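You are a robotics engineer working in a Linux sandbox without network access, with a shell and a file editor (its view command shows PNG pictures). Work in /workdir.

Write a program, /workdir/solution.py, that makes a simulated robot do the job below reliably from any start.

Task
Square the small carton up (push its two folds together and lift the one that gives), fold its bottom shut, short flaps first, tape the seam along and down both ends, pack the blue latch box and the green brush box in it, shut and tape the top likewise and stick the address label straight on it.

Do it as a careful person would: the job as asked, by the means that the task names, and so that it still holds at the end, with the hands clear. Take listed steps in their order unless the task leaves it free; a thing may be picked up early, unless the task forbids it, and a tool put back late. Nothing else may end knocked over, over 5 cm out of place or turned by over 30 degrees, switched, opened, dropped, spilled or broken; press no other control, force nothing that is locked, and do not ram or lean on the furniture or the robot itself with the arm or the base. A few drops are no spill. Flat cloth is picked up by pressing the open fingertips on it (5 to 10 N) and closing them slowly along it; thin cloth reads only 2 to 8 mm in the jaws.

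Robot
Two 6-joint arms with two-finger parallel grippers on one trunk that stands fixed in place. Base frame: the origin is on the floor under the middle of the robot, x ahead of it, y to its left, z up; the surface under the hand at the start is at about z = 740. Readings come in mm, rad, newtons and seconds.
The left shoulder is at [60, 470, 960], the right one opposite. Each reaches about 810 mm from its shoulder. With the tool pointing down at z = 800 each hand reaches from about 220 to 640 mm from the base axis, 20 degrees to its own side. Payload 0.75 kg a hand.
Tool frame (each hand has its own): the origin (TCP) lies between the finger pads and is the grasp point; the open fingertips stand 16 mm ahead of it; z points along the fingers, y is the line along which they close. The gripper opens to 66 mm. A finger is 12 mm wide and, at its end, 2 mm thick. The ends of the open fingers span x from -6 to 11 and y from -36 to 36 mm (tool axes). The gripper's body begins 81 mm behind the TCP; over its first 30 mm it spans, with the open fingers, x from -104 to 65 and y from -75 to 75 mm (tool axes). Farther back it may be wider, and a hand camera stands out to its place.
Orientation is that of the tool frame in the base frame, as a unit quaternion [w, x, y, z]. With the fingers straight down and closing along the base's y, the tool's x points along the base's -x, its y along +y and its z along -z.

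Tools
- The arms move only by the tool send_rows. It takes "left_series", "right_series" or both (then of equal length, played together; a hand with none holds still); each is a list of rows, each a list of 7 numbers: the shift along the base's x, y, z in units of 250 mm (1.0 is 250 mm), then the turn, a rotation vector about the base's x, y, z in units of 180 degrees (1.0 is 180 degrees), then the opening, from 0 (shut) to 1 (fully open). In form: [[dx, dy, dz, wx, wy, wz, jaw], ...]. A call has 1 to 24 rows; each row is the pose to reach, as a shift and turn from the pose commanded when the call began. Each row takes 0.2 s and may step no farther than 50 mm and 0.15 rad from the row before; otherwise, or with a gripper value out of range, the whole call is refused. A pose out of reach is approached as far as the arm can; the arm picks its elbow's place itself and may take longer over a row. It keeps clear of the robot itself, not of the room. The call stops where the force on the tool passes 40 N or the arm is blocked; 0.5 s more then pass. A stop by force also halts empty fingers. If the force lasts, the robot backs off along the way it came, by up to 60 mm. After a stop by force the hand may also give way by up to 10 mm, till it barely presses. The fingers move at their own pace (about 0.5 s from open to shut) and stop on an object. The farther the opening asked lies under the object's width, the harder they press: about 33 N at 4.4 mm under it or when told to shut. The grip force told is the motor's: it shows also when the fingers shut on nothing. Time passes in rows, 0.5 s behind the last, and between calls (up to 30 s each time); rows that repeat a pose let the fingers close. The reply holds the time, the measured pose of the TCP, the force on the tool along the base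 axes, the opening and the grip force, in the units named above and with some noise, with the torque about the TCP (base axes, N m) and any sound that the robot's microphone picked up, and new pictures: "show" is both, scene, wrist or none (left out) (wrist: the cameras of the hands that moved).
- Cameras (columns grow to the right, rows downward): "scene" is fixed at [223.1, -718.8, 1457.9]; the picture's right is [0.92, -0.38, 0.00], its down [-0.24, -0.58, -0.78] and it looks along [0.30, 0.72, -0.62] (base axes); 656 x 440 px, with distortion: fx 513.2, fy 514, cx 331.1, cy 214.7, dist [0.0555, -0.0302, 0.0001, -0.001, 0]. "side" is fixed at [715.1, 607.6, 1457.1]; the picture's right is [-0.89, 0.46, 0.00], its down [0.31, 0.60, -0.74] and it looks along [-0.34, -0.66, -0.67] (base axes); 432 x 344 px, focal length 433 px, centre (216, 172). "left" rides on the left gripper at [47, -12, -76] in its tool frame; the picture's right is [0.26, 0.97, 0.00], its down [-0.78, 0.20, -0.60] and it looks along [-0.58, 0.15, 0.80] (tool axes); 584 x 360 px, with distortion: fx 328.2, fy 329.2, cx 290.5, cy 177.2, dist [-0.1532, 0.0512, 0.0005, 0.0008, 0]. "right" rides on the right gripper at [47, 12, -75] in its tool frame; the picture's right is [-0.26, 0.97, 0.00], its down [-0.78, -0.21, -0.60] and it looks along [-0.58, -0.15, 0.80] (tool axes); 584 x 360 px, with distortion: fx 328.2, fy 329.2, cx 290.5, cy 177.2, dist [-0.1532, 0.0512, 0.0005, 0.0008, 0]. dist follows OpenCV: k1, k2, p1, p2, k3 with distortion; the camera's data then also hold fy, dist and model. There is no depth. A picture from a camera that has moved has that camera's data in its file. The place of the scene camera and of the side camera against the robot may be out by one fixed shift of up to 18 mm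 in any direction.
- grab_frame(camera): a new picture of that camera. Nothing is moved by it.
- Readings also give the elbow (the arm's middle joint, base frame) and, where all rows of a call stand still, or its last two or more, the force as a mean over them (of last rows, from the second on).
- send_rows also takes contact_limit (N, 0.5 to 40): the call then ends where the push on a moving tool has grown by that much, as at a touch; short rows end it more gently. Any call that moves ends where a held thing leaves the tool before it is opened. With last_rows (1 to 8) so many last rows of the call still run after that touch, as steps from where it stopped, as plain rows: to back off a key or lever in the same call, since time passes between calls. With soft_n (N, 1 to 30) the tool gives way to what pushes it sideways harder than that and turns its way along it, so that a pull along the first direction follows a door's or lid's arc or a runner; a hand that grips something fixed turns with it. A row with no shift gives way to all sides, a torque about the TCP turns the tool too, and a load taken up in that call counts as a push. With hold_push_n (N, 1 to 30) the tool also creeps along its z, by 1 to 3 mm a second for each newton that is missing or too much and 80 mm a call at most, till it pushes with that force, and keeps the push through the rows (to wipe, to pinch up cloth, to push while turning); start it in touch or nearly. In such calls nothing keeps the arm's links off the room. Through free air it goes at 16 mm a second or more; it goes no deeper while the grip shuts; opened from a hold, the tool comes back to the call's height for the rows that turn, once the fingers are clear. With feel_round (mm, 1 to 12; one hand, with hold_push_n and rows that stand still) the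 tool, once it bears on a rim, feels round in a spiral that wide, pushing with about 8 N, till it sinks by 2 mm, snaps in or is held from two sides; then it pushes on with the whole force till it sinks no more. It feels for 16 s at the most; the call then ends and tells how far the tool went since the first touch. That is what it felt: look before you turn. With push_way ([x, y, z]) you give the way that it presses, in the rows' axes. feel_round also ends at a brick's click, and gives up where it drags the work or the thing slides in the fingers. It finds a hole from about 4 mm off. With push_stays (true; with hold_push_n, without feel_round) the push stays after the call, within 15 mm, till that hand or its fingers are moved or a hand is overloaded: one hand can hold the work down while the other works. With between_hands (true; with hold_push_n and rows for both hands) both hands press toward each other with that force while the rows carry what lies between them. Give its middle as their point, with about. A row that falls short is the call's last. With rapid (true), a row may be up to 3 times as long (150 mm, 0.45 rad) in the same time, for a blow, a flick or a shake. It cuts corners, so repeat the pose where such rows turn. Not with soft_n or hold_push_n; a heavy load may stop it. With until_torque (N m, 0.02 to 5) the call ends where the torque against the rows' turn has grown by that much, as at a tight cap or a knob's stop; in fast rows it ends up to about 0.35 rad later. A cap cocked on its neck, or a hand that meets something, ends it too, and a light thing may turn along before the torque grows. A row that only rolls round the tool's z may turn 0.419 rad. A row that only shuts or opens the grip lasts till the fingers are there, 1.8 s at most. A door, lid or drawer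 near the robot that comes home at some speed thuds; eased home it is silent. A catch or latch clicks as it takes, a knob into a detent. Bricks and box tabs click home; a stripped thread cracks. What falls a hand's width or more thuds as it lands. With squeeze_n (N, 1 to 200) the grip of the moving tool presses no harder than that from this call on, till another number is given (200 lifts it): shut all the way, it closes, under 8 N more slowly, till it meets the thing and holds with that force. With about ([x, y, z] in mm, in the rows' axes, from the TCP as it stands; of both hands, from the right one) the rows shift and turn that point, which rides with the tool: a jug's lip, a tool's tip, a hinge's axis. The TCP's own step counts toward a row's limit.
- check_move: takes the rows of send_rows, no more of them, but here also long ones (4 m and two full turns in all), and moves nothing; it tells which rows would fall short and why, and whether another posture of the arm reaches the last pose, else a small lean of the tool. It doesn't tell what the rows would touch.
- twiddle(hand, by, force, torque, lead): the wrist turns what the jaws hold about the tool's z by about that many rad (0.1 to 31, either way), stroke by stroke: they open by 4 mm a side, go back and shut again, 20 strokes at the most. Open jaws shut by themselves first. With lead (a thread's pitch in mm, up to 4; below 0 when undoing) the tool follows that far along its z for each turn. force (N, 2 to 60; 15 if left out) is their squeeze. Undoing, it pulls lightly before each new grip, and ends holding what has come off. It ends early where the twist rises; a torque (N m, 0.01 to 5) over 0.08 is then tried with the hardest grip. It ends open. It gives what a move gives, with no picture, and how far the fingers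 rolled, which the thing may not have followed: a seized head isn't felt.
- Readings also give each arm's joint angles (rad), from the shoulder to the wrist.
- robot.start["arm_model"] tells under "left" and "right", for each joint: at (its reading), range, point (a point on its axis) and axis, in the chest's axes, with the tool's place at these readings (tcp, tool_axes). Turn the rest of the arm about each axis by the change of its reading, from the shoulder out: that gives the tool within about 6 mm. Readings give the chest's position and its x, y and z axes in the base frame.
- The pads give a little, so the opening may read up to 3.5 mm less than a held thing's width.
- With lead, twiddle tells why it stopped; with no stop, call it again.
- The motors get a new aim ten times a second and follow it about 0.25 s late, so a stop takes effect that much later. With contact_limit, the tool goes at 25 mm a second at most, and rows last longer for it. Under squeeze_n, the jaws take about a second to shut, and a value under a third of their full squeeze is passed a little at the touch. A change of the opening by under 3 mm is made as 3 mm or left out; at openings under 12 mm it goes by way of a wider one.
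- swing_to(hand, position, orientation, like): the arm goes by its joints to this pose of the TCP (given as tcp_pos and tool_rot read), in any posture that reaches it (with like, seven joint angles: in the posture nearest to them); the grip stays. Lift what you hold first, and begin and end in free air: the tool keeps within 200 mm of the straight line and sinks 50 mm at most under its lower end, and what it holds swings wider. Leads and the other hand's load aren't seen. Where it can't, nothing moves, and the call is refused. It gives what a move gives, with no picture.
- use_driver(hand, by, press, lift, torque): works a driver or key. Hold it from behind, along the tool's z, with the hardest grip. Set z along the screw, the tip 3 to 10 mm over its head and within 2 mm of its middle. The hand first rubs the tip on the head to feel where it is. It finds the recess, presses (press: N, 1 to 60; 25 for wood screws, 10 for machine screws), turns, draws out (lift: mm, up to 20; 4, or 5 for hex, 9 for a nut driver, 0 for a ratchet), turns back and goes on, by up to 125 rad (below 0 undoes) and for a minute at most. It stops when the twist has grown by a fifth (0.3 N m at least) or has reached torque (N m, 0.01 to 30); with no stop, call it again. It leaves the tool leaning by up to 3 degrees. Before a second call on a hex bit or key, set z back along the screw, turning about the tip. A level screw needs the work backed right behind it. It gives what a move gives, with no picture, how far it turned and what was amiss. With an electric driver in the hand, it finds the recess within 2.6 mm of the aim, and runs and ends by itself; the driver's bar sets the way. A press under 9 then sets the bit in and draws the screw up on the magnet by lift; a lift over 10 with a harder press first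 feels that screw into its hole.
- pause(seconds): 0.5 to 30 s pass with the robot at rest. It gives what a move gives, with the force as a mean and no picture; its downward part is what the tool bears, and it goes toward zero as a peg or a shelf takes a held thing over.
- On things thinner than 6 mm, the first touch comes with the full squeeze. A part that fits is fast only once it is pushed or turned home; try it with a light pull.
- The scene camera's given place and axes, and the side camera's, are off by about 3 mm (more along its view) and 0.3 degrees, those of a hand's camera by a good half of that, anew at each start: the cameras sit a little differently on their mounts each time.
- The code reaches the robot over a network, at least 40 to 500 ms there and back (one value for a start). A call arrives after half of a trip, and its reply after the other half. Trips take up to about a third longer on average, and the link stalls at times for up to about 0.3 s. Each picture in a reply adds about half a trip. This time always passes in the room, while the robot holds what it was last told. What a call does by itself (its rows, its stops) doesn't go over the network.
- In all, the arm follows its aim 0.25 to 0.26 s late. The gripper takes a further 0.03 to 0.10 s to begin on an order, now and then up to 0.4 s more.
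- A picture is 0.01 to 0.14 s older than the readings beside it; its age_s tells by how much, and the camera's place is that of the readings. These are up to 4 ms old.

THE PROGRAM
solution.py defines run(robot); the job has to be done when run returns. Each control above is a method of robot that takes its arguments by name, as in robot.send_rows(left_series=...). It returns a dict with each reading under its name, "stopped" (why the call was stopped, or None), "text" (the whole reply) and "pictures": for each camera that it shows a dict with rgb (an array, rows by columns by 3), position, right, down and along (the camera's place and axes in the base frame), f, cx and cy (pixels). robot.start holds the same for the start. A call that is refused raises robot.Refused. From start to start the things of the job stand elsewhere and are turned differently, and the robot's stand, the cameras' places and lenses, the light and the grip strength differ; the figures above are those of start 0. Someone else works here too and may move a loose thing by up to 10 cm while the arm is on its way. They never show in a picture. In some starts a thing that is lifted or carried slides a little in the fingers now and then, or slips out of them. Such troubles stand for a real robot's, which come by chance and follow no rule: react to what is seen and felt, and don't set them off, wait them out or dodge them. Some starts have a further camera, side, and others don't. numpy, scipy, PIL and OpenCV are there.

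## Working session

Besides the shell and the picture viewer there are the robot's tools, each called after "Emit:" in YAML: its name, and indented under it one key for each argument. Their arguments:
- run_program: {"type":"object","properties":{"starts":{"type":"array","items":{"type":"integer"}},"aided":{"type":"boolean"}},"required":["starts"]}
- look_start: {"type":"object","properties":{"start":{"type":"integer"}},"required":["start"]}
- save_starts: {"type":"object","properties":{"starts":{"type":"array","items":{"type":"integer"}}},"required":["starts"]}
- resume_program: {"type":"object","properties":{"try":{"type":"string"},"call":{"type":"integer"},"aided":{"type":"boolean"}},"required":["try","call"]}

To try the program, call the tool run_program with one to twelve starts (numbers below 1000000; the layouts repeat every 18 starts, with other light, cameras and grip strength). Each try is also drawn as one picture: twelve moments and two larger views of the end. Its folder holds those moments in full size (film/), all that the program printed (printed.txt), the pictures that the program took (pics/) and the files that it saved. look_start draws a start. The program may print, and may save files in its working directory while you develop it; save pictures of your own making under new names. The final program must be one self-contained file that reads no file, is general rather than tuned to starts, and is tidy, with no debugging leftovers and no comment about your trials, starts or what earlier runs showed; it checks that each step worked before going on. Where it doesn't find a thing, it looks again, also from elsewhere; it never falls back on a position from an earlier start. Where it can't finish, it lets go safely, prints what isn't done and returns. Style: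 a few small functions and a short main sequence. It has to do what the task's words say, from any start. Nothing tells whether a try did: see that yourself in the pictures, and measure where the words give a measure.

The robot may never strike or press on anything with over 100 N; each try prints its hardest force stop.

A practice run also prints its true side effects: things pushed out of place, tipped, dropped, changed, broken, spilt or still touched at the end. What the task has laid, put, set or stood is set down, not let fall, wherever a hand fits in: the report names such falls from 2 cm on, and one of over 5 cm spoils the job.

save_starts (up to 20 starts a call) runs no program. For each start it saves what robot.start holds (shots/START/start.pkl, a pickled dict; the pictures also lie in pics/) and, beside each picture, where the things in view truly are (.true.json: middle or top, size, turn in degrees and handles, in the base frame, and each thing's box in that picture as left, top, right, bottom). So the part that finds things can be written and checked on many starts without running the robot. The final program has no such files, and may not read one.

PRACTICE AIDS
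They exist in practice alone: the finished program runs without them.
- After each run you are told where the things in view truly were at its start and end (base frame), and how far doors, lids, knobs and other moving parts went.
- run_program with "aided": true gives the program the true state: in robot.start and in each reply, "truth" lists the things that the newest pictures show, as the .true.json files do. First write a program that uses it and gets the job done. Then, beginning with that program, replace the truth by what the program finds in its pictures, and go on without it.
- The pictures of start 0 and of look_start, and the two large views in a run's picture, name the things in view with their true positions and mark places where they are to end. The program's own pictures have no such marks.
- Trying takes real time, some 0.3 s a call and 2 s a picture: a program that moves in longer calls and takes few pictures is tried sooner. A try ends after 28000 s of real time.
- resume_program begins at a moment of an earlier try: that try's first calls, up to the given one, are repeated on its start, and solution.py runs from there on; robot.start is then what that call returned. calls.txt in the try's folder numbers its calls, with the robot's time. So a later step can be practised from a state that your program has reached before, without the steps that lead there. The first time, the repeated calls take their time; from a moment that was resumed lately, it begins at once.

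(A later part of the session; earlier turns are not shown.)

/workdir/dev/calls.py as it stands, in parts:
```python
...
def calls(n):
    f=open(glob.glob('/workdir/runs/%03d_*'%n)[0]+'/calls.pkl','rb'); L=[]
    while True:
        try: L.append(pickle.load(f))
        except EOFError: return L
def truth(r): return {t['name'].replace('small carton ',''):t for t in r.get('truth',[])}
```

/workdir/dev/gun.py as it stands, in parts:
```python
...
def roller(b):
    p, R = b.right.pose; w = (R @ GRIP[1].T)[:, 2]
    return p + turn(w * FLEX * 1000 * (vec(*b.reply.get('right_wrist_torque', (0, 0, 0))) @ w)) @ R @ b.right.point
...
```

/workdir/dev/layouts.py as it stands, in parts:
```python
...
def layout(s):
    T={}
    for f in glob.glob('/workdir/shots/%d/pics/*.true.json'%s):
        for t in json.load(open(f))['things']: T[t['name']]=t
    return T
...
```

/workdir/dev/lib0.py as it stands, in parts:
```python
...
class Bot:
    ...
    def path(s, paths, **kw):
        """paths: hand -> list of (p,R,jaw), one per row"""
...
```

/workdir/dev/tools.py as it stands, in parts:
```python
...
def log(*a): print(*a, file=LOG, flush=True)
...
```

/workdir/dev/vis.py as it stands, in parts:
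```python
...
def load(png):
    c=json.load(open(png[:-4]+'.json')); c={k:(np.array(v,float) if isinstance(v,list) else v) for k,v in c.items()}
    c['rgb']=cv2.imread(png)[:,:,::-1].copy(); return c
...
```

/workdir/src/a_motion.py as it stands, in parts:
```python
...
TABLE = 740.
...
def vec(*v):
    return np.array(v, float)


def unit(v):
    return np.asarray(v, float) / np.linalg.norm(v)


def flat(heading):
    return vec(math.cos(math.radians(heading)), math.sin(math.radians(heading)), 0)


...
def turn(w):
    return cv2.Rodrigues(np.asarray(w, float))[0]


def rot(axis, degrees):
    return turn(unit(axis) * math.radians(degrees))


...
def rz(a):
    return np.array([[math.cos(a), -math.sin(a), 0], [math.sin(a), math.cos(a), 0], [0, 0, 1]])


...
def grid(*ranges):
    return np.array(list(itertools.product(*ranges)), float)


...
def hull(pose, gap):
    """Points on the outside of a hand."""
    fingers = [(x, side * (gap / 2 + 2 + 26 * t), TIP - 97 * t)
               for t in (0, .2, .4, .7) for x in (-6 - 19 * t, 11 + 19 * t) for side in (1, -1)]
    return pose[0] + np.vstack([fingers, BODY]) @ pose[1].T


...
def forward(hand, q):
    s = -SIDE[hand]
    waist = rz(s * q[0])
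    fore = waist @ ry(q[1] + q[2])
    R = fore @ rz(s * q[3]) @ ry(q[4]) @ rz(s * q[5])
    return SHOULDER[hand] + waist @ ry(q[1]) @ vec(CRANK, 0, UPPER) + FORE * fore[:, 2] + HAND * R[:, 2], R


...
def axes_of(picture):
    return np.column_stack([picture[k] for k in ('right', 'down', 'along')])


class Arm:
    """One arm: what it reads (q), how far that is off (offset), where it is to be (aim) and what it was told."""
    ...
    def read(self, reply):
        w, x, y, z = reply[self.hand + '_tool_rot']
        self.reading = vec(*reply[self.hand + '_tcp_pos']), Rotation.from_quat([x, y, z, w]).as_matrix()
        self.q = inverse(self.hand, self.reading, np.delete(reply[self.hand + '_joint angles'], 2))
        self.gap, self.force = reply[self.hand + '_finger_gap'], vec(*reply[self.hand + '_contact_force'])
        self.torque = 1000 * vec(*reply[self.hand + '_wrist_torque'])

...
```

```bash
cd /workdir; cat runs/044_start4/log.txt; ls runs/044_start4/pics | head -60; cat dev/mont.py dev/vis.py; cat runs/044_start4/pics/$(ls runs/044_start4/pics | grep json | head -1); cat dev/calib_test.py
```

```text
3 survey right [  5.7 -32.  124.8 -15.4  80.4 -23.9] [-1.4  1.9  1.3]
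5 survey right [ 11.5 -29.1 127.8  31.   76.3   6.4] [-0.4 -0.3 -3.3]
8 survey left [ 19.7 -24.5 120.   16.1  77.4  -4.8] [-0.5  1.3 -0.3]
10 survey left [ 33.7 -11.  118.5  45.7  58.9  26.2] [-0.3  1.9 -4.8]
12 calib left [ 53.2  14.7  93.1   0.8  50.2 -15.6] [-0.5  1.2 -1.5]
14 calib left [43.  49.  57.6 44.  52.6 34.6] [-0.   0.7 -0.2]
16 calib left [ 44.4  12.5 130.7 146.3  42.3 -18.5] [-0.8  0.2 -1.8]
19 calib left [ 78.8  42.4  50.  -39.2  57.4 163.1] [-0.3  0.9 -1.7]
23 calib left [  63.3   12.7  130.2 -143.6   42.3  -13.4] [-0.1  0.5 -2.9]
25 calib left [ 63.4  42.7  75.3 -65.1  35.1 -69.7] [-1.4  1.6 -1.2]
27 calib left [  88.6   50.9   53.8  -71.    65.4 -144.7] [-1.5  0.1 -3.1]
29 blue left [ 73.5  52.8  48.5 -45.   88.8 -77.1] [ 0.1 -0.2 -4.7]
31 green left [ 53.9  49.5  46.6 -11.6 109.6 -41.3] [-0.5  0.  -5.5]
33 address left [ 42.5  42.5  49.1 -23.9  88.3 -60.8] [-0.2  0.5 -8.7]
36 calib right [ 21.8   6.9 114.2  -0.3  72.9  27.3] [-1.4  0.9 -2.5]
38 calib right [-32.1  39.2  79.1  43.7  95.   -3.5] [-1.7  0.9 -2.5]
41 calib right [ 31.5  29.7  51.7 -27.6 102.6 -98.2] [-1.5  0.4  5.7]
43 calib right [  -4.4    4.6   97.6    9.7   63.7 -128.3] [ 0.6  0.1 -0.5]
46 calib right [  24.2    8.1  125.9  -70.3   30.1 -149.8] [-0.1  1.  -2.8]
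52 calib right [-25.5   7.9 125.8  68.3  29.6 122.5] [ 0.1  0.6 -2.4]
54 calib right [ 20.2 -22.  130.5  -1.9  23.6 167.1] [-1.8 -0.2 -0.5]
56 yellow right [  3.1   0.4 113.5 -23.8  41.4 135. ] [ 0.1 -0.3 -1.9]
000_left.json
000_left.png
000_right.json
000_right.png
000_scene.json
000_scene.png
000_side.json
000_side.png
004_right.json
004_right.png
006_right.json
006_right.png
010_left.json
010_left.png
013_left.json
013_left.png
015_left.json
015_left.png
018_left.json
018_left.png
021_left.json
021_left.png
025_left.json
025_left.png
031_left.json
031_left.png
033_left.json
033_left.png
036_left.json
036_left.png
039_left.json
039_left.png
041_left.json
041_left.png
044_left.json
044_left.png
048_right.json
048_right.png
050_right.json
050_right.png
054_right.json
054_right.png
057_right.json
057_right.png
061_right.json
061_right.png
070_right.json
070_right.png
072_right.json
072_right.png
075_right.json
075_right.png
import sys, cv2, numpy as np
def mont(files, out, cols=3, scale=1.0, gamma=1.0):
    ims=[cv2.imread(f) if isinstance(f,str) else f for f in files]
    H=max(i.shape[0] for i in ims); W=max(i.shape[1] for i in ims)
    rows=(len(ims)+cols-1)//cols
    M=np.zeros((rows*H,cols*W,3),np.uint8)
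    for k,i in enumerate(ims):
        i=(255*(i/255.)**gamma).astype(np.uint8)
        if isinstance(files[k],str):
            cv2.putText(i,'/'.join(files[k].split('/')[-3:]).replace('pics/',''),(3,12),0,0.4,(0,255,255),1)
        M[k//cols*H:k//cols*H+i.shape[0],k%cols*W:k%cols*W+i.shape[1]]=i
    M=cv2.resize(M,None,fx=scale,fy=scale,interpolation=cv2.INTER_CUBIC if scale>1 else cv2.INTER_AREA)
    cv2.imwrite(out,M)
if __name__=='__main__':
    mont(sys.argv[5:],sys.argv[1],int(sys.argv[2]),float(sys.argv[3]),float(sys.argv[4]))
import json, numpy as np, cv2
def load(png):
    c=json.load(open(png[:-4]+'.json')); c={k:(np.array(v,float) if isinstance(v,list) else v) for k,v in c.items()}
    c['rgb']=cv2.imread(png)[:,:,::-1].copy(); return c
def proj(c,P):
    P=np.asarray(P,float); d=P-c['position']; z=d@c['along']; x=d@c['right']/z; y=d@c['down']/z
    k=c.get('dist',np.zeros(5)); r=x*x+y*y; g=1+k[0]*r+k[1]*r*r+k[4]*r**3
    u=x*g+2*k[2]*x*y+k[3]*(r+2*x*x); v=y*g+k[2]*(r+2*y*y)+2*k[3]*x*y
    return np.stack([c['f']*u+c['cx'],c.get('fy',c['f'])*v+c['cy']],-1)
def ray(c,uv):
    K=np.array([[c['f'],0,c['cx']],[0,c.get('fy',c['f']),c['cy']],[0,0,1]])
    n=cv2.undistortPointsIter(np.asarray(uv,float).reshape(-1,1,2),K,np.asarray(c.get('dist',np.zeros(5)),float),None,None,(3,30,1e-6)).reshape(-1,2)
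    return n[:,:1]*c['right']+n[:,1:]*c['down']+c['along']
def onz(c,uv,z):
    d=ray(c,uv); return c['position']+d*((z-c['position'][2])/d[:,2:])
def ortho(c,o,ex,ey,w,h,s=1):
    u,v=np.meshgrid(np.arange(w*s)/s,np.arange(h*s)/s)
    P=np.asarray(o,float)+u[...,None]*np.asarray(ex,float)+v[...,None]*np.asarray(ey,float)
    m=proj(c,P).astype(np.float32)
    return cv2.remap(c['rgb'][:,:,::-1],m[...,0],m[...,1],cv2.INTER_CUBIC)
{"position": [299.5, 63.0, 1065.1], "right": [-0.254, 0.9671, 0.0126], "down": [0.7798, 0.1972, 0.5942], "along": [0.5722, 0.1608, -0.8042], "f": 328.2, "cx": 290.5, "cy": 177.2, "fy": 329.2, "dist": [-0.1532, 0.0512, 0.0005, 0.0008, 0], "model": "radial", "age_s": 0.051}import sys,json,glob; sys.path.insert(0,'dev')
from vis import *; from kin import *; from mont import mont
from scipy.optimize import least_squares
from scipy.ndimage import map_coordinates
d=sys.argv[1]
C=calls(d); S=C[0][2]
pics=sorted(f for f in glob.glob(d+'/pics/*.png') if 'left' in f or 'right' in f)
views=[]
recs=[(h,r) for n,k,r,_ in C for h in ('left','right') if h in r.get('pictures',{})]
for f in pics:
    h='left' if 'left' in f else 'right'; c=load(f)
    r=[r for hh,r in recs if hh==h and np.allclose(r['pictures'][h]['position'],c['position'],atol=.11)][0]
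    im=cv2.GaussianBlur(c['rgb'].astype(np.float32),(0,0),.8); c['F']=(im[...,0]-im[...,2])/(im[...,0]+im[...,2]+40)
    c['V']=im.max(2); c['h']=h; c['q']=np.array(r[h+'_joint angles'])[J6]; c['tp']=np.array(r[h+'_tcp_pos']); c['tR']=quat(r[h+'_tool_rot']); views.append(c)
K={h:Kin(S['arm_model'][h]) for h in ('left','right')}
# outline, counter-clockwise seen from above
E=[((572,-312,752.3),(572,-98,752.3)),((572,-92,743.5),(572,52,743.5)),((568,52,747),(322,52,747)),((318,52,743.5),(318,-92,743.5)),((318,-98,752.3),(318,-312,752.3)),((318,-312,752.3),(394,-312,752.3)),((395,-315,752.3),(495,-315,752.3)),((496,-312,752.3),(572,-312,752.3))]
P=[];N=[]
for a,b in E:
    a,b=np.array(a,float),np.array(b,float); L=np.linalg.norm(b-a); t=(b-a)/L
    for s in np.arange(6,L-5,8): P.append(a+t*s); N.append([t[1],-t[0],0])
P=np.array(P);N=np.array(N);T=np.cross([0,0,1],N)
def cam(c,dq,dm):
    k=K[c['h']]; p0,R0,_=k.fk(c['q']); p1,R1,_=k.fk(c['q']+dq); D=R1@R0.T
    M=np.column_stack([c['right'],c['down'],c['along']]); M=D@M@Rot.from_rotvec(dm[3:]).as_matrix()
    return dict(c,position=p1+D@(c['position']-p0)+M@dm[:3],right=M[:,0],down=M[:,1],along=M[:,2]),p1-p0,Rot.from_matrix(D).as_rotvec()
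def match(c,w):
    ok=((P-c['position'])@c['along'])/np.linalg.norm(P-c['position'],axis=1)>.6
    u=proj(c,P); t=proj(c,P+T)-u; t/=np.linalg.norm(t,axis=1)[:,None]; n=np.c_[-t[:,1],t[:,0]]; n*=np.sign(((proj(c,P+N)-u)*n).sum(1))[:,None]
    s=np.arange(-w-6,w+6.1,.5); X=u[:,None]+n[:,None]*s[:,None]
    F=map_coordinates(c['F'],[X[...,1],X[...,0]],order=1,cval=np.nan)
    g=F[:,:-4]-F[:,4:]; g=g[:,10:-10]; ins=F[:,4:-20]; out=np.minimum(F[:,20:-4],F[:,24:])
    g=np.where((ins>.06)&(out<-.07)&np.isfinite(g),g,0); i=g.argmax(1); ok&=g.max(1)>.04
    return np.where(ok)[0],(u+n*s[12+i][:,None])[ok],n[ok]
for h in ('left','right'):
    V=[c for c in views if c['h']==h]
    for per in (0,1):
        sig=np.r_[np.radians([1,1,1,2,2,2]),[1.5]*3,np.radians([.2]*3),np.tile(np.radians([.2,.3,.4,1,1,1]),len(V)*per)]
        x=np.zeros(len(sig)) if not per else np.r_[x,np.zeros(6*len(V))]
        cs=lambda x:[cam(c,(x*sig)[:6]+((x*sig)[12+6*i:18+6*i] if per else 0),(x*sig)[6:12]) for i,c in enumerate(V)]
        for w in ((30,20,12) if not per else (14,8,5)):
            M=[match(c[0],w) for c in cs(x)]
            def res(x,split=False):
                r=[((proj(c[0],P[i])-u)*n).sum(1) for c,(i,u,n) in zip(cs(x),M)]
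                if split: return r
                r=np.concatenate(r); return np.r_[np.sign(r)*np.sqrt(np.log1p((r/1.5)**2)),x]
            x=least_squares(res,x,max_nfev=15).x
        print(h,per,'dq',np.degrees((x*sig)[:6]),'mount',(x*sig)[6:9],np.degrees((x*sig)[9:12]),'rms',[(len(r),round(float(np.sqrt((r**2).mean())),1)) for r in res(x,True) if len(r)])
    for i,(c,o) in enumerate(zip(V,cs(x))): print('   q',c['q'],'own',np.degrees((x*sig)[12+6*i:18+6*i]).round(1),'tcp',o[1].round(1),np.degrees(o[2]).round(1))
```

```bash
cd /workdir && python dev/mont.py tmp/a.png 5 0.62 1 $(ls runs/044_start4/pics/*.png | grep -v -e 000_ ) && python dev/mont.py tmp/b.png 4 0.7 1 $(for s in 0 2 7 10 17; do ls runs/044_start$s/pics/*.png | grep -v -e 000_ | head -4; done)
```

```text
(no output)
```

View /workdir/tmp/a.png

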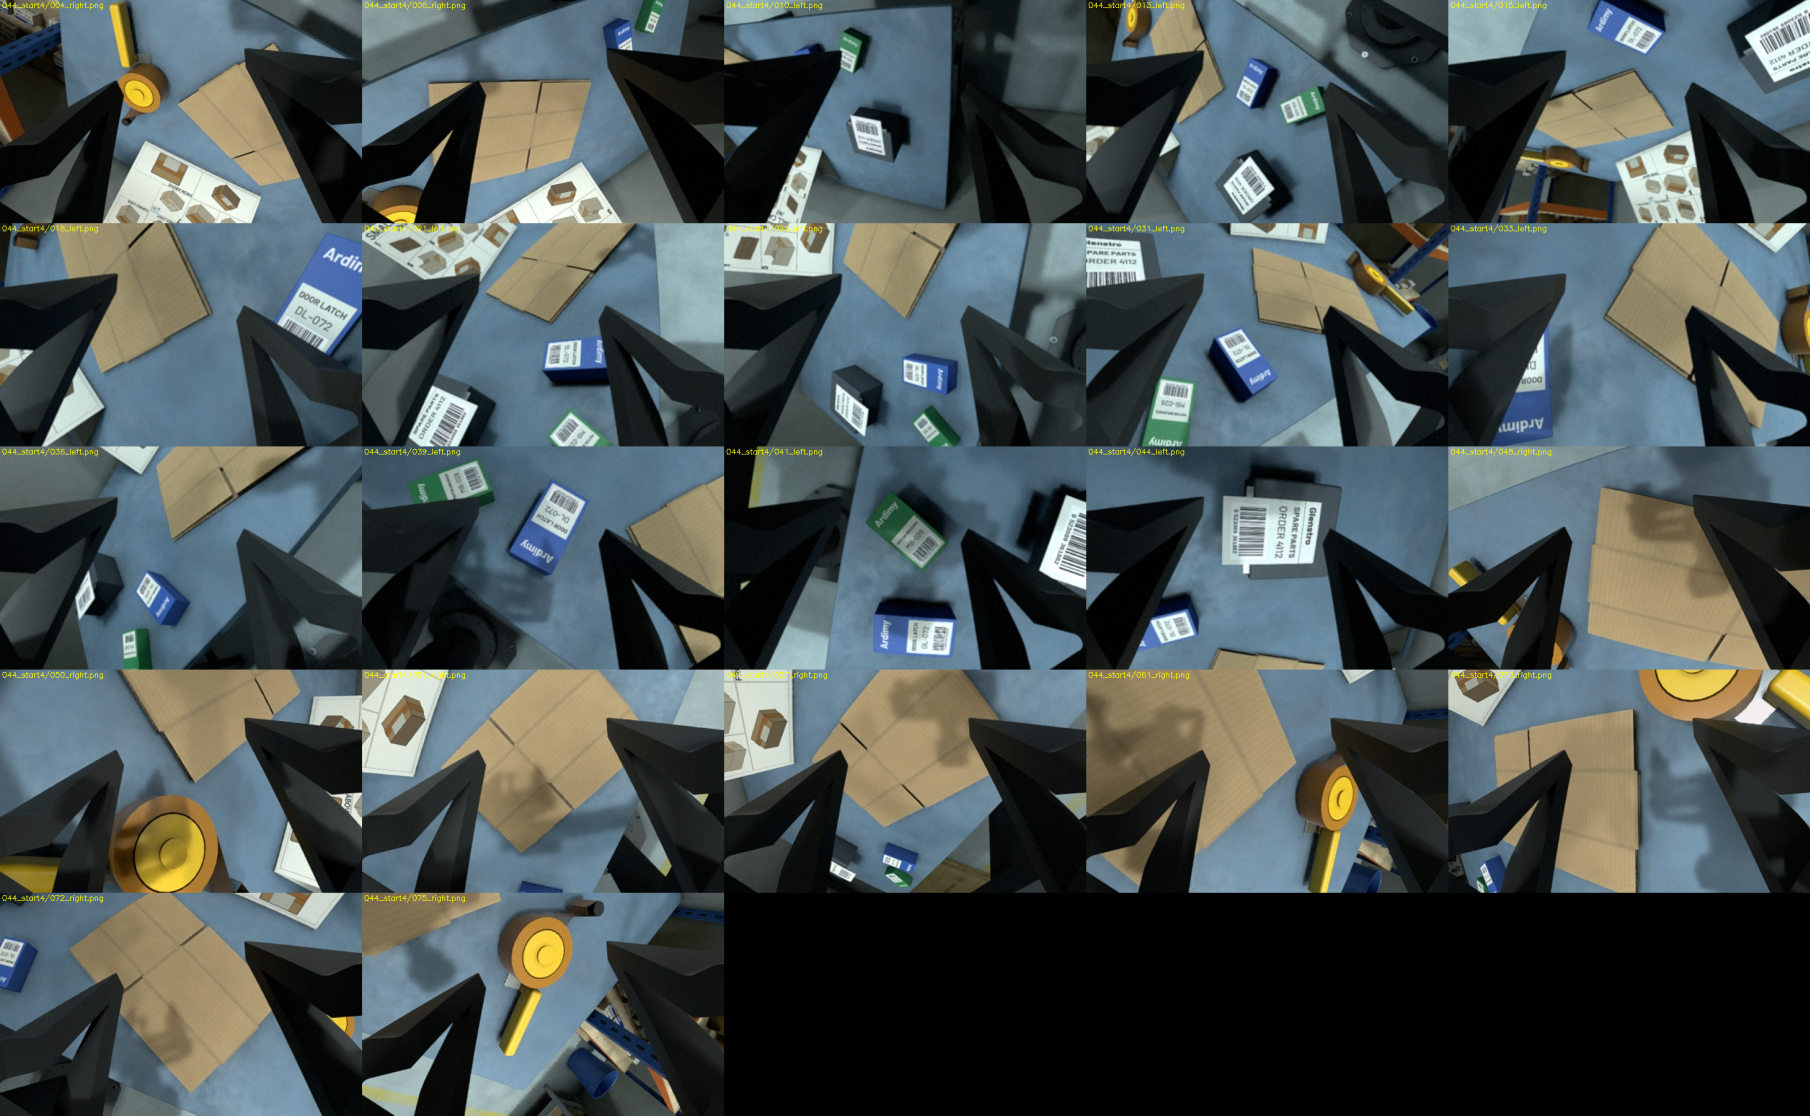

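View /workdir/tmp/b.png

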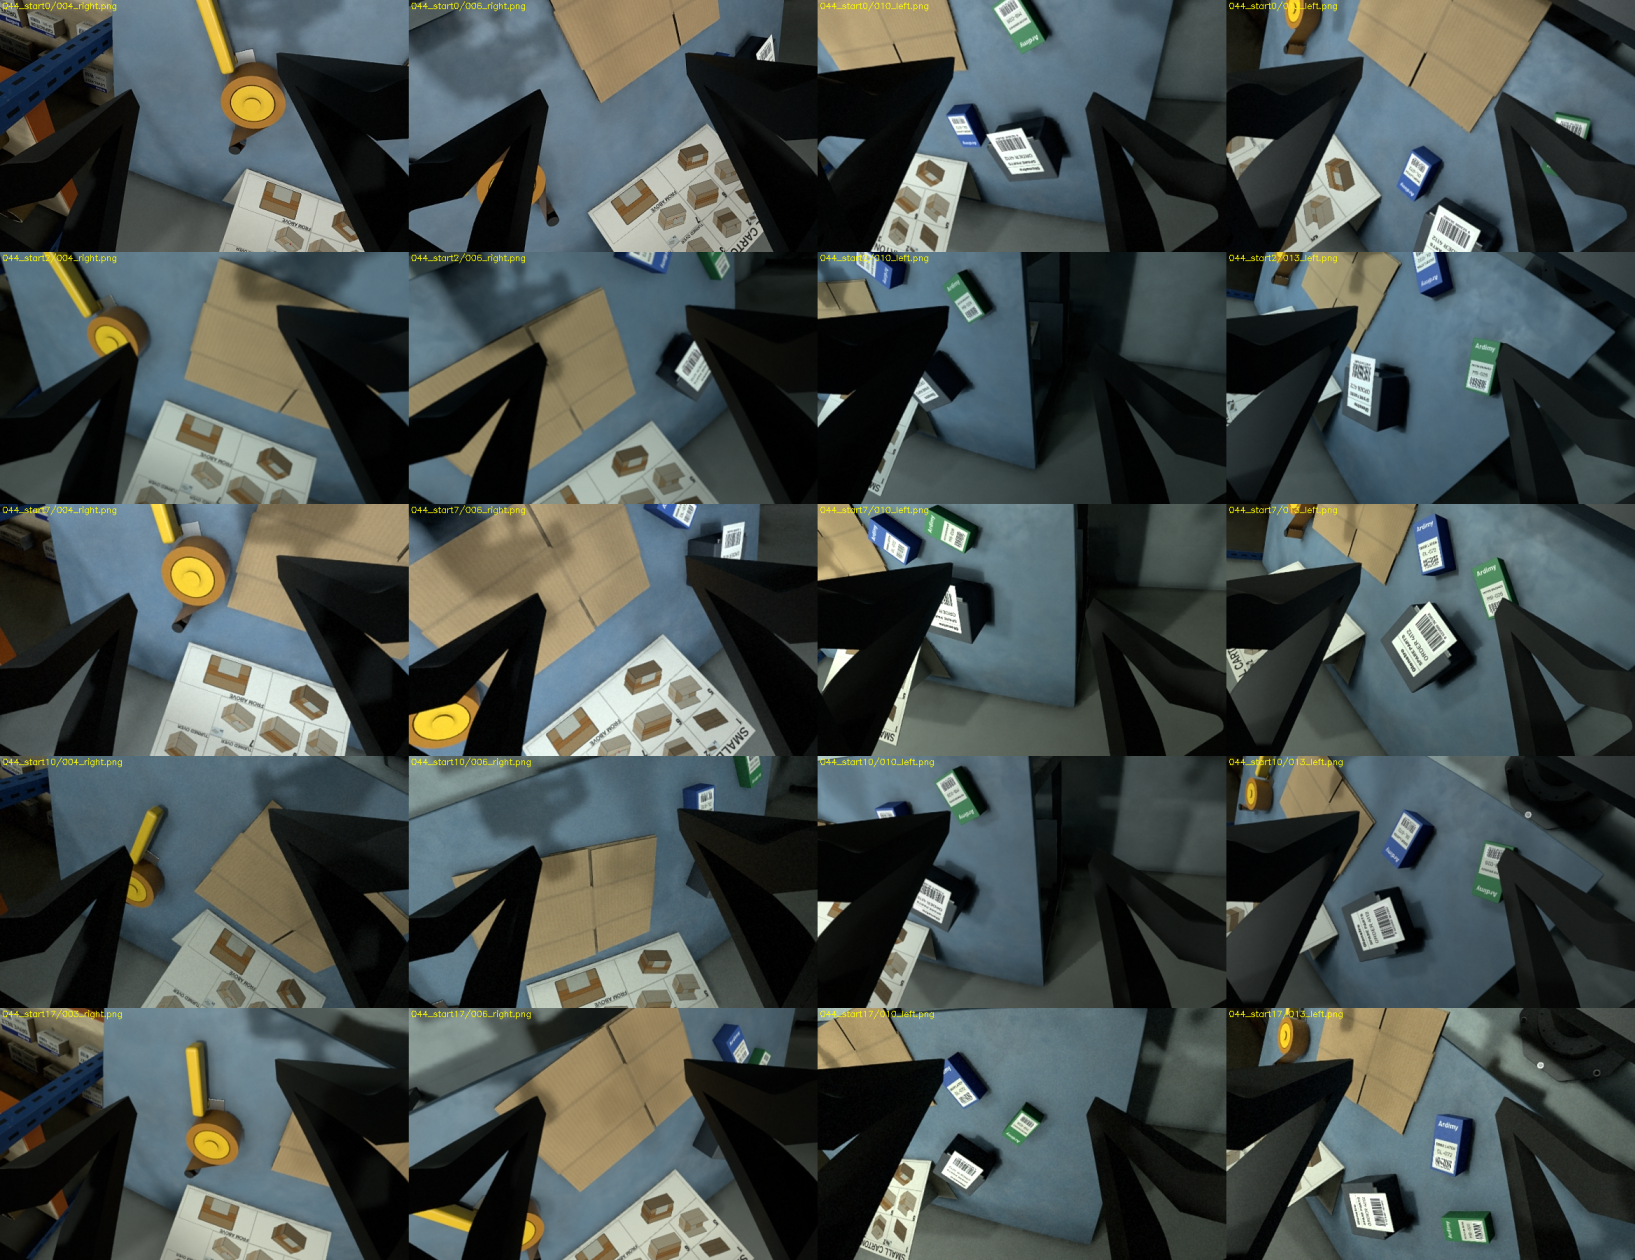

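```bash
cd /workdir && cat > dev/chroma.py <<'E'
import glob,cv2,numpy as np,sys
sys.path.insert(0,'dev')
ims=[]
for s in (0,1,2,3,4,5,7,9,10,13,14,17):
  for h in ('left','right'):
    H=np.zeros((200,200)); 
    for f in glob.glob('runs/044_start%d/pics/*_%s.png'%(s,h)):
        im=cv2.GaussianBlur(cv2.imread(f).astype(np.float32),(0,0),1); b,g,r=np.log(im+8).transpose(2,0,1); ok=im.max(2)>45
        H+=np.histogram2d((b-g)[ok],(r-g)[ok],200,[[-1.8,1.2],[-1.5,1.0]])[0]
    I=cv2.applyColorMap((np.log1p(H)/np.log1p(H.max())*255).astype(np.uint8),cv2.COLORMAP_INFERNO)
    cv2.line(I,(120,0),(120,200),(90,90,90)); cv2.line(I,(0,120),(200,120),(90,90,90)); cv2.putText(I,'%d%s'%(s,h[0]),(3,12),0,.45,(255,255,255)); ims.append(I)
cv2.imwrite('tmp/a.png',cv2.resize(np.vstack([np.hstack(ims[i:i+6]) for i in range(0,24,6)]),None,fx=1.25,fy=1.25))
E
python dev/chroma.py; python - <<'E'
import sys,pickle,glob; sys.path.insert(0,'/workdir/dev')
from layouts import layout
import numpy as np
for n in range(18):
    L=layout(n)
    for d in glob.glob('/workdir/runs/044_start%d'%n):
        f=open(d+'/calls.pkl','rb')
        try:
            while 1:
                for t in pickle.load(f)[2].get('truth',[]): L[t['name']]=t
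        except EOFError: pass
    t=L.get('carton leaflet'); c=L.get('small carton')
    print(n, t and (t['centre'],t['yaw'],t['size']), c and (c['centre'],c['yaw']))
print(L['yellow tape gun'],L['label feeder'],L['address label'])
E
```

```text
0 ([773.0, -162.0, 873.0], -92.0, [420.0, 193.0, 265.0]) ([287.0, 16.0, 742.0], -87.0)
1 None ([438.0, -84.0, 742.0], -119.0)
2 ([765.0, -362.0, 873.0], -92.0, [420.0, 193.0, 265.0]) ([437.0, -281.0, 742.0], -90.0)
3 ([703.0, -119.0, 873.0], -95.0, [420.0, 193.0, 265.0]) ([392.0, -154.0, 742.0], -72.0)
4 None ([553.0, -235.0, 742.0], -115.0)
5 ([780.0, -122.0, 873.0], -87.0, [420.0, 193.0, 265.0]) ([435.0, -81.0, 742.0], -98.0)
6 None ([375.0, -117.0, 742.0], -64.0)
7 ([714.0, -306.0, 873.0], -85.0, [420.0, 193.0, 265.0]) ([344.0, -228.0, 742.0], -85.0)
8 None ([467.0, -36.0, 742.0], -80.0)
9 ([795.0, -309.0, 873.0], -92.0, [420.0, 193.0, 265.0]) ([545.0, -159.0, 742.0], -91.0)
10 ([767.0, -304.0, 873.0], -105.0, [420.0, 193.0, 265.0]) ([513.0, -249.0, 742.0], -102.0)
11 None ([425.0, -144.0, 742.0], -80.0)
12 None ([417.0, -164.0, 742.0], -89.0)
13 ([814.0, -130.0, 873.0], -90.0, [420.0, 193.0, 265.0]) ([445.0, -55.0, 742.0], -90.0)
14 ([825.0, -336.0, 873.0], -90.0, [420.0, 193.0, 265.0]) ([407.0, -192.0, 742.0], -63.0)
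15 None ([445.0, -55.0, 742.0], -90.0)
16 None ([359.0, -152.0, 742.0], -93.0)
17 ([843.0, -274.0, 873.0], -79.0, [420.0, 193.0, 265.0]) ([400.0, -125.0, 742.0], -77.0)
{'name': 'yellow tape gun', 'centre': [520.0, -511.0, 769.0], 'size': [307.0, 125.0, 58.0], 'yaw': 22.0, 'tilt': 0, 'foot_top_z': [740.0, 798.0], 'handles': [[440.0, -562.0, 769.0]]} {'name': 'label feeder', 'centre': [654.0, 64.0, 777.0], 'size': [120.0, 118.0, 75.0], 'yaw': -127.0, 'tilt': 0, 'foot_top_z': [740.0, 815.0]} {'name': 'address label', 'centre': [633.0, 80.0, 815.0], 'size': [76.0, 114.0, 0.0], 'yaw': -127.0, 'tilt': 0, 'foot_top_z': [814.0, 816.0]}
```

View /workdir/tmp/a.png

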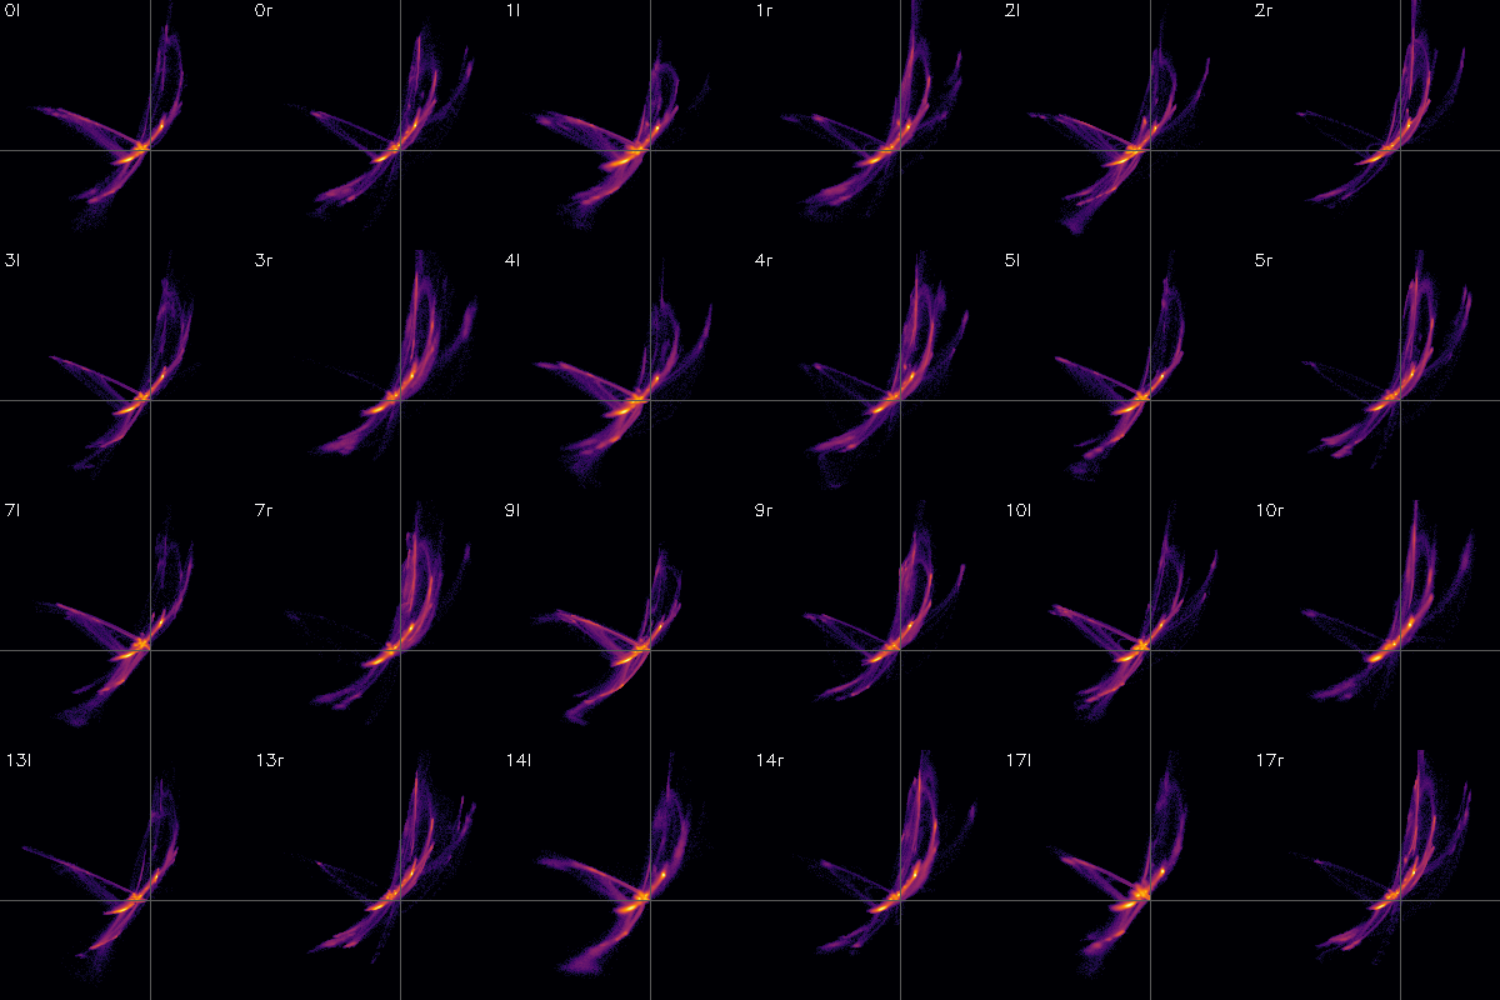

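```bash
cd /workdir && cat dev/gun.py | head -40; cat > src/b_sight.py <<'E'
# ---------------------------------------------------------------- the things' shapes

LONG, WIDE, FLAP, BOARD = 220., 150., 76., 3.5
HINGE = (50.7, 46.7)                     # of the long and of the short flaps, from the carton's middle
ON_FLAPS, ON_BOTTOM = TABLE + 126.3, TABLE + 52.3    # height of the middle of a standing carton
CUBE = grid((0, 1), (0, 1), (0, 1))
EDGES = np.array([(a, a | bit) for a in range(8) for bit in (1, 2, 4) if not a & bit])


def slab(corner, *sides):
    return corner + CUBE @ np.array(sides)


def cuboid(x, y, z):
    return slab(vec(x[0], y[0], z[0]), (x[1] - x[0]) * X, (y[1] - y[0]) * Y, (z[1] - z[0]) * Z)


def panels(corner_angle, bends, under):
    """Walls and flaps round the carton's middle, long and short in turn; the upper flaps have bends of their own."""
    side = WIDE * flat(corner_angle)
    corners = [-LONG / 2 * X - side / 2, LONG / 2 * X - side / 2, LONG / 2 * X + side / 2, -LONG / 2 * X + side / 2]
    for i, (a, b) in enumerate(zip(corners, corners[1:] + corners[:1])):
        along, half = unit(b - a), HINGE[i % 2]
        out = np.cross(along, Z)
        yield slab(a - half * Z, b - a, 2 * half * Z, BOARD * out)
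        for up, bend in ((Z, bends[i]), (-Z, under)):
            c, s, _ = flat(bend)
            yield slab(a + 3 * along + half * up, b - a - 6 * along, FLAP * (c * up - s * out), BOARD * (c * out + s * up))


def lying(corner_angle):
    """The carton on its front wall, round the middle of that wall; its length points to the fold that rises."""
    solids = np.array(list(panels(corner_angle, (0, 0, 0, 0), 0))) + WIDE / 2 * flat(corner_angle)
    return solids[..., [0, 2, 1]] + (TABLE + BOARD) * Z


def standing(level):
    def shape(corner_angle, *bends):
        return np.array(list(panels(corner_angle, bends, 0 if level == ON_FLAPS else 90))) + level * Z
    return shape


def plain(length, width, low, high):
    return lambda: cuboid((-length / 2, length / 2), (-width / 2, width / 2), (low, high))[None]


def tape_gun():
    """Handle and roll, round the roller; the length points from the handle to the roller."""
    roll = [cuboid((-53, 53), (-10.5, 10.5), (745, 793)) @ rot(Z, a) + vec(-104, 59, 0) for a in np.arange(8) * 22.5]
    return np.array(roll + [cuboid((-295, -172), (23, 43), (754, 784))])


def leaflet():
    return slab(vec(-210, -96, TABLE), 420 * X, vec(0, 135, 265), Y)[None]


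def placed(solids, x, y, heading):
    return solids @ rz(math.radians(heading)).T + vec(x, y, 0)


# ---------------------------------------------------------------- pictures

COLOURS = {'table': (-0.27, 0.13), 'grey': (-0.08, -0.03), 'tan': (0.11, -0.25), 'blue': (-0.62, 0.48),
           'green': (-0.65, -0.33), 'yellow': (0.16, -0.95), 'orange': (0.33, -0.7)}    # log(R/G), log(B/G)
SIZE, FOCAL = (680, 420), 328.


class View:
    """A picture of a hand's camera, undistorted and sorted by colour."""

    def __init__(self, arm, picture):
        self.arm, self.q, self.askew = arm, arm.q, np.zeros(6)
        own = np.array([[picture['f'], 0, picture['cx']], [0, picture['fy'], picture['cy']], [0, 0, 1]])
        new = np.array([[FOCAL, 0, SIZE[0] / 2], [0, FOCAL, SIZE[1] / 2], [0, 0, 1]])
        maps = cv2.initUndistortRectifyMap(own, vec(*picture['dist']), None, new, SIZE, cv2.CV_32FC1)
        smooth = cv2.GaussianBlur(np.float32(picture['rgb']), (0, 0), 0.8)
        self.rgb = cv2.remap(smooth, *maps, cv2.INTER_LINEAR, borderValue=(np.nan,) * 3)
        self.aim()
        fingers = placed(hull((np.zeros(3), np.eye(3)), arm.gap)[:16].reshape(8, 2, 3).swapaxes(0, 1), 0, 0, 0)
        p, R = forward(arm.hand, self.q + arm.offset)
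        self.free = np.isfinite(self.rgb[..., 0]) & (cv2.dilate(self.draw(p + fingers @ R.T), np.ones((15, 15))) == 0)
        self.rgb = np.nan_to_num(self.rgb)
        tint = np.log(self.rgb + 8)
        tint = tint[..., ::2] - tint[..., 1:2]
        table = self.free & (np.linalg.norm(tint - COLOURS['table'], axis=2) < 0.15)
        self.light = np.percentile(self.rgb[table if table.sum() > 5000 else self.free][:, 1], 70)
        if table.sum() > 5000:
            tint -= np.median(tint[table], axis=0) - COLOURS['table']
        kind = np.argmin([np.linalg.norm(tint - c, axis=2) for c in COLOURS.values()], axis=0)
        self.shows = {name: self.free & (kind == i) for i, name in enumerate(COLOURS)}
        self.shows['white'] = self.shows['grey'] & (self.rgb[..., 1] > 0.85 * self.light)

    def aim(self):
        """Works out where the camera truly was."""
        p, R = forward(self.arm.hand, self.q + self.arm.offset)
        askew = self.arm.askew + self.askew
        self.place, self.axes = p + R @ (self.arm.lens[0] + askew[:3]), R @ self.arm.lens[1] @ turn(askew[3:])

    def project(self, points):
        local = (points - self.place) @ self.axes
        return FOCAL * local[..., :2] / np.maximum(local[..., 2:], 10) + np.divide(SIZE, 2)

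    def draw(self, solids):
        mask = np.zeros(SIZE[::-1], np.uint8)
        for corners in self.project(solids):
            cv2.fillConvexPoly(mask, cv2.convexHull(np.int32(np.round(corners * 8))), 1, shift=3)
        return mask

    def evidence(self, colours, against=('table',)):
        """1 where the picture shows one of these colours, -1 where it shows the background, else 0."""
        return np.float32(sum(self.shows[c] for c in colours)) - sum(self.shows[c] for c in against)


def sample(image, pixels, order=0):
    return map_coordinates(image, [pixels[..., 1], pixels[..., 0]], order=order, output=np.float32)
E
cat > dev/off.py <<'E'
"""offline loading of views"""
import sys, glob, pickle, json, types, time
import numpy as np, cv2
S = types.ModuleType('S')
for f in sorted(glob.glob('/workdir/src/[ab]_*.py')): exec(compile(open(f).read(), f, 'exec'), S.__dict__)
np.set_printoptions(precision=1, suppress=True, linewidth=200)
def calls(d):
    f = open(d + '/calls.pkl', 'rb'); out = []
    try:
        while 1: out.append(pickle.load(f))
    except EOFError: return out
def load(run, start):
    d = '/workdir/runs/%03d_start%d' % (run, start); C = calls(d); st = C[0][2]
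    arms = {h: S.Arm(h, st) for h in S.HANDS}; views = []; truth = {}
    files = {h: [f for f in sorted(glob.glob(d + '/pics/*_%s.png' % h))] for h in S.HANDS}
    pos = {f: json.load(open(f[:-4] + '.json'))['position'] for h in files for f in files[h]}
    tags = {int(l.split()[0]): l.split()[1] for l in open(d + '/log.txt') if l.split() and l.split()[0].isdigit()}
    for i, (n, k, r, _) in enumerate(C):
        truth.update({t['name']: t for t in r.get('truth', [])})
        if 'left_tcp_pos' in r:
            for a in arms.values(): a.read(r)
        if n == 'grab_frame' and k['camera'] in S.HANDS:
            h = k['camera']; p = dict(r['pictures'][h]); f = [f for f in files[h] if np.allclose(pos[f], p['position'], atol=.11)][0]; files[h].remove(f)
            p['rgb'] = cv2.imread(f)[:, :, ::-1]; v = S.View(arms[h], p); v.tag, v.file, v.picture, v.n, v.truth = tags.get(i, ''), f, p, i, dict(truth); views.append(v)
    return arms, views, truth
PAL = dict(table=(150, 110, 70), grey=(70, 70, 70), tan=(110, 160, 200), blue=(255, 0, 0), green=(0, 200, 0), yellow=(0, 255, 255), orange=(0, 120, 255), white=(255, 255, 255))
def classes(v):
    im = np.uint8(v.rgb[:, :, ::-1]).copy()
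    for n, c in PAL.items(): im[v.shows[n]] = c
    return im
def tile(ims, cols, scale, out='/workdir/tmp/a.png'):
    ims = list(ims); ims += [np.zeros_like(ims[0])] * (-len(ims) % cols)
    cv2.imwrite(out, cv2.resize(np.vstack([np.hstack(ims[i:i + cols]) for i in range(0, len(ims), cols)]), None, fx=scale, fy=scale, interpolation=cv2.INTER_AREA if scale < 1 else cv2.INTER_CUBIC))
def overlay(v, *solids, gamma=.7):
    im = np.uint8(255 * (v.rgb[:, :, ::-1] / 255) ** gamma).copy()
    for s in solids: cv2.drawContours(im, cv2.findContours(v.draw(s), cv2.RETR_LIST, cv2.CHAIN_APPROX_NONE)[0], -1, (0, 0, 255), 1)
    return im
E
python - <<'E'
import sys; sys.path.insert(0,'/workdir/dev')
from off import *
ims=[]
for s in (2,4,10,17):
    t=time.time(); arms,V,T=load(44,s); print(time.time()-t,len(V))
    for v in V:
        p,R=S.forward(v.arm.hand,v.q)
    print(max(np.abs(v.place-v.picture['position']).max() for v in V), max(np.abs(v.axes-S.axes_of(v.picture)).max() for v in V))
    ims+=[classes(v) for v in V if v.tag in('blue','address','yellow')]+[classes(V[3])]
tile(ims,4,.66)
E
```

```text
SKEW = 40.5
GRIP = vec(-190, 31, -2), rot(Y, -SKEW) @ frame(-Z, -Y)
def gun_hand(p, G): return p + G @ GRIP[0], G @ GRIP[1]
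def gun_axes(f, g): return np.column_stack([f, Z, np.cross(f, Z)]) @ rz(-math.radians(g))
def in_tool(p): return GRIP[1].T @ (p - GRIP[0])
def gun_true(b):
    t = {t['name']: t for t in b.reply['truth']}.get('yellow tape gun')
    if not t or DRY: return ''
    p, R = b.right.pose; G = R @ GRIP[1].T; o = p - G @ GRIP[0]
    ce, ha = G.T @ (vec(*t['centre']) - o), G.T @ (vec(*t['handles'][0]) - o); a = ce - ha
    return '   gun off %s skew %+.1f gamma %+.1f T%s' % (ha - vec(-235, 33.5, 0), -math.degrees(math.atan2(a[2], a[0])), 10.3 - math.degrees(math.atan2(a[1], math.hypot(a[0], a[2]))), np.round(1000 * G.T @ vec(*b.reply.get('right_wrist_torque', (0, 0, 0)))))
def take_gun(b, o, G, f, to):
    r = b.right; up = lambda z: gun_hand(o + z * Z, G)
    b.swing({'right': up(110)}, {'right': 1}, wrist=(0, 1, 2.5)); b.move({'right': up(45)}, 25); b.trim('right'); b.move({'right': up(0)}, 10); b.grip('right', 0); say(b, 'grip', ['right'], 0); log(gun_true(b))
    r.weight, r.mass, r.point = 4., in_tool(vec(-115, 48, 0)), in_tool(vec(0, 0, 0))
    b.move({'right': up(60)}, 8); say(b, 'lift', ['right'], 0); log(gun_true(b))
    p = up(280)[0]; yaw = math.degrees(math.atan2(f[1], f[0]) - math.atan2(G[1, 1], G[0, 1])) % 360; G1 = G @ rot(Y, 45)
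    b.move({'right': [(up(170)[0], G @ GRIP[1]), (p, G1 @ GRIP[1])]}, 20); say(b, 'pitched', ['right'], 0); log(gun_true(b))
    b.move({'right': [(p + t * (to[0] + 30 * Z - p) * vec(.7, .7, 1), rot(Z, yaw * t) @ G1 @ GRIP[1]) for t in (.25, .5, .75, 1)] + [to]}, 15); b.trim('right'); say(b, 'upright', ['right'], 0); log(gun_true(b))
FLEX = math.radians(4.2) / 1000
def gun_pose(p, G, force):
    p, R = gun_hand(p, G); w = G[:, 2]
    torque = np.cross(-G @ GRIP[0], force) + np.cross(G @ (vec(-115, 48, 0) - GRIP[0]), 5.0 * Z)
    return p, turn(w * FLEX * (torque @ w)) @ R
def roller(b):
    p, R = b.right.pose; w = (R @ GRIP[1].T)[:, 2]
    return p + turn(w * FLEX * 1000 * (vec(*b.reply.get('right_wrist_torque', (0, 0, 0))) @ w)) @ R @ b.right.point
def true_roller(b):
    t = {t['name']: t for t in b.reply['truth']}.get('yellow tape gun')
    if not t or DRY: return np.zeros(3)
    ce, ha = vec(*t['centre']), vec(*t['handles'][0]); w = (b.right.pose[1] @ GRIP[1].T)[:, 2]; a = unit(ce - ha); w = unit(w - a * (w @ a))
    u = rot(w, -10.3) @ a
    return ce + 141.5 * u - 50.5 * np.cross(w, u)
3.4556617736816406 22
2.261852083784504 0.0033728709330689277
3.6669039726257324 22
1.8968895443485962 0.0029397218802028613
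3.311702013015747 22
3.0151842883110476 0.0062061867813937854
3.304576873779297 22
2.7533394007279526 0.004201096995471332
```

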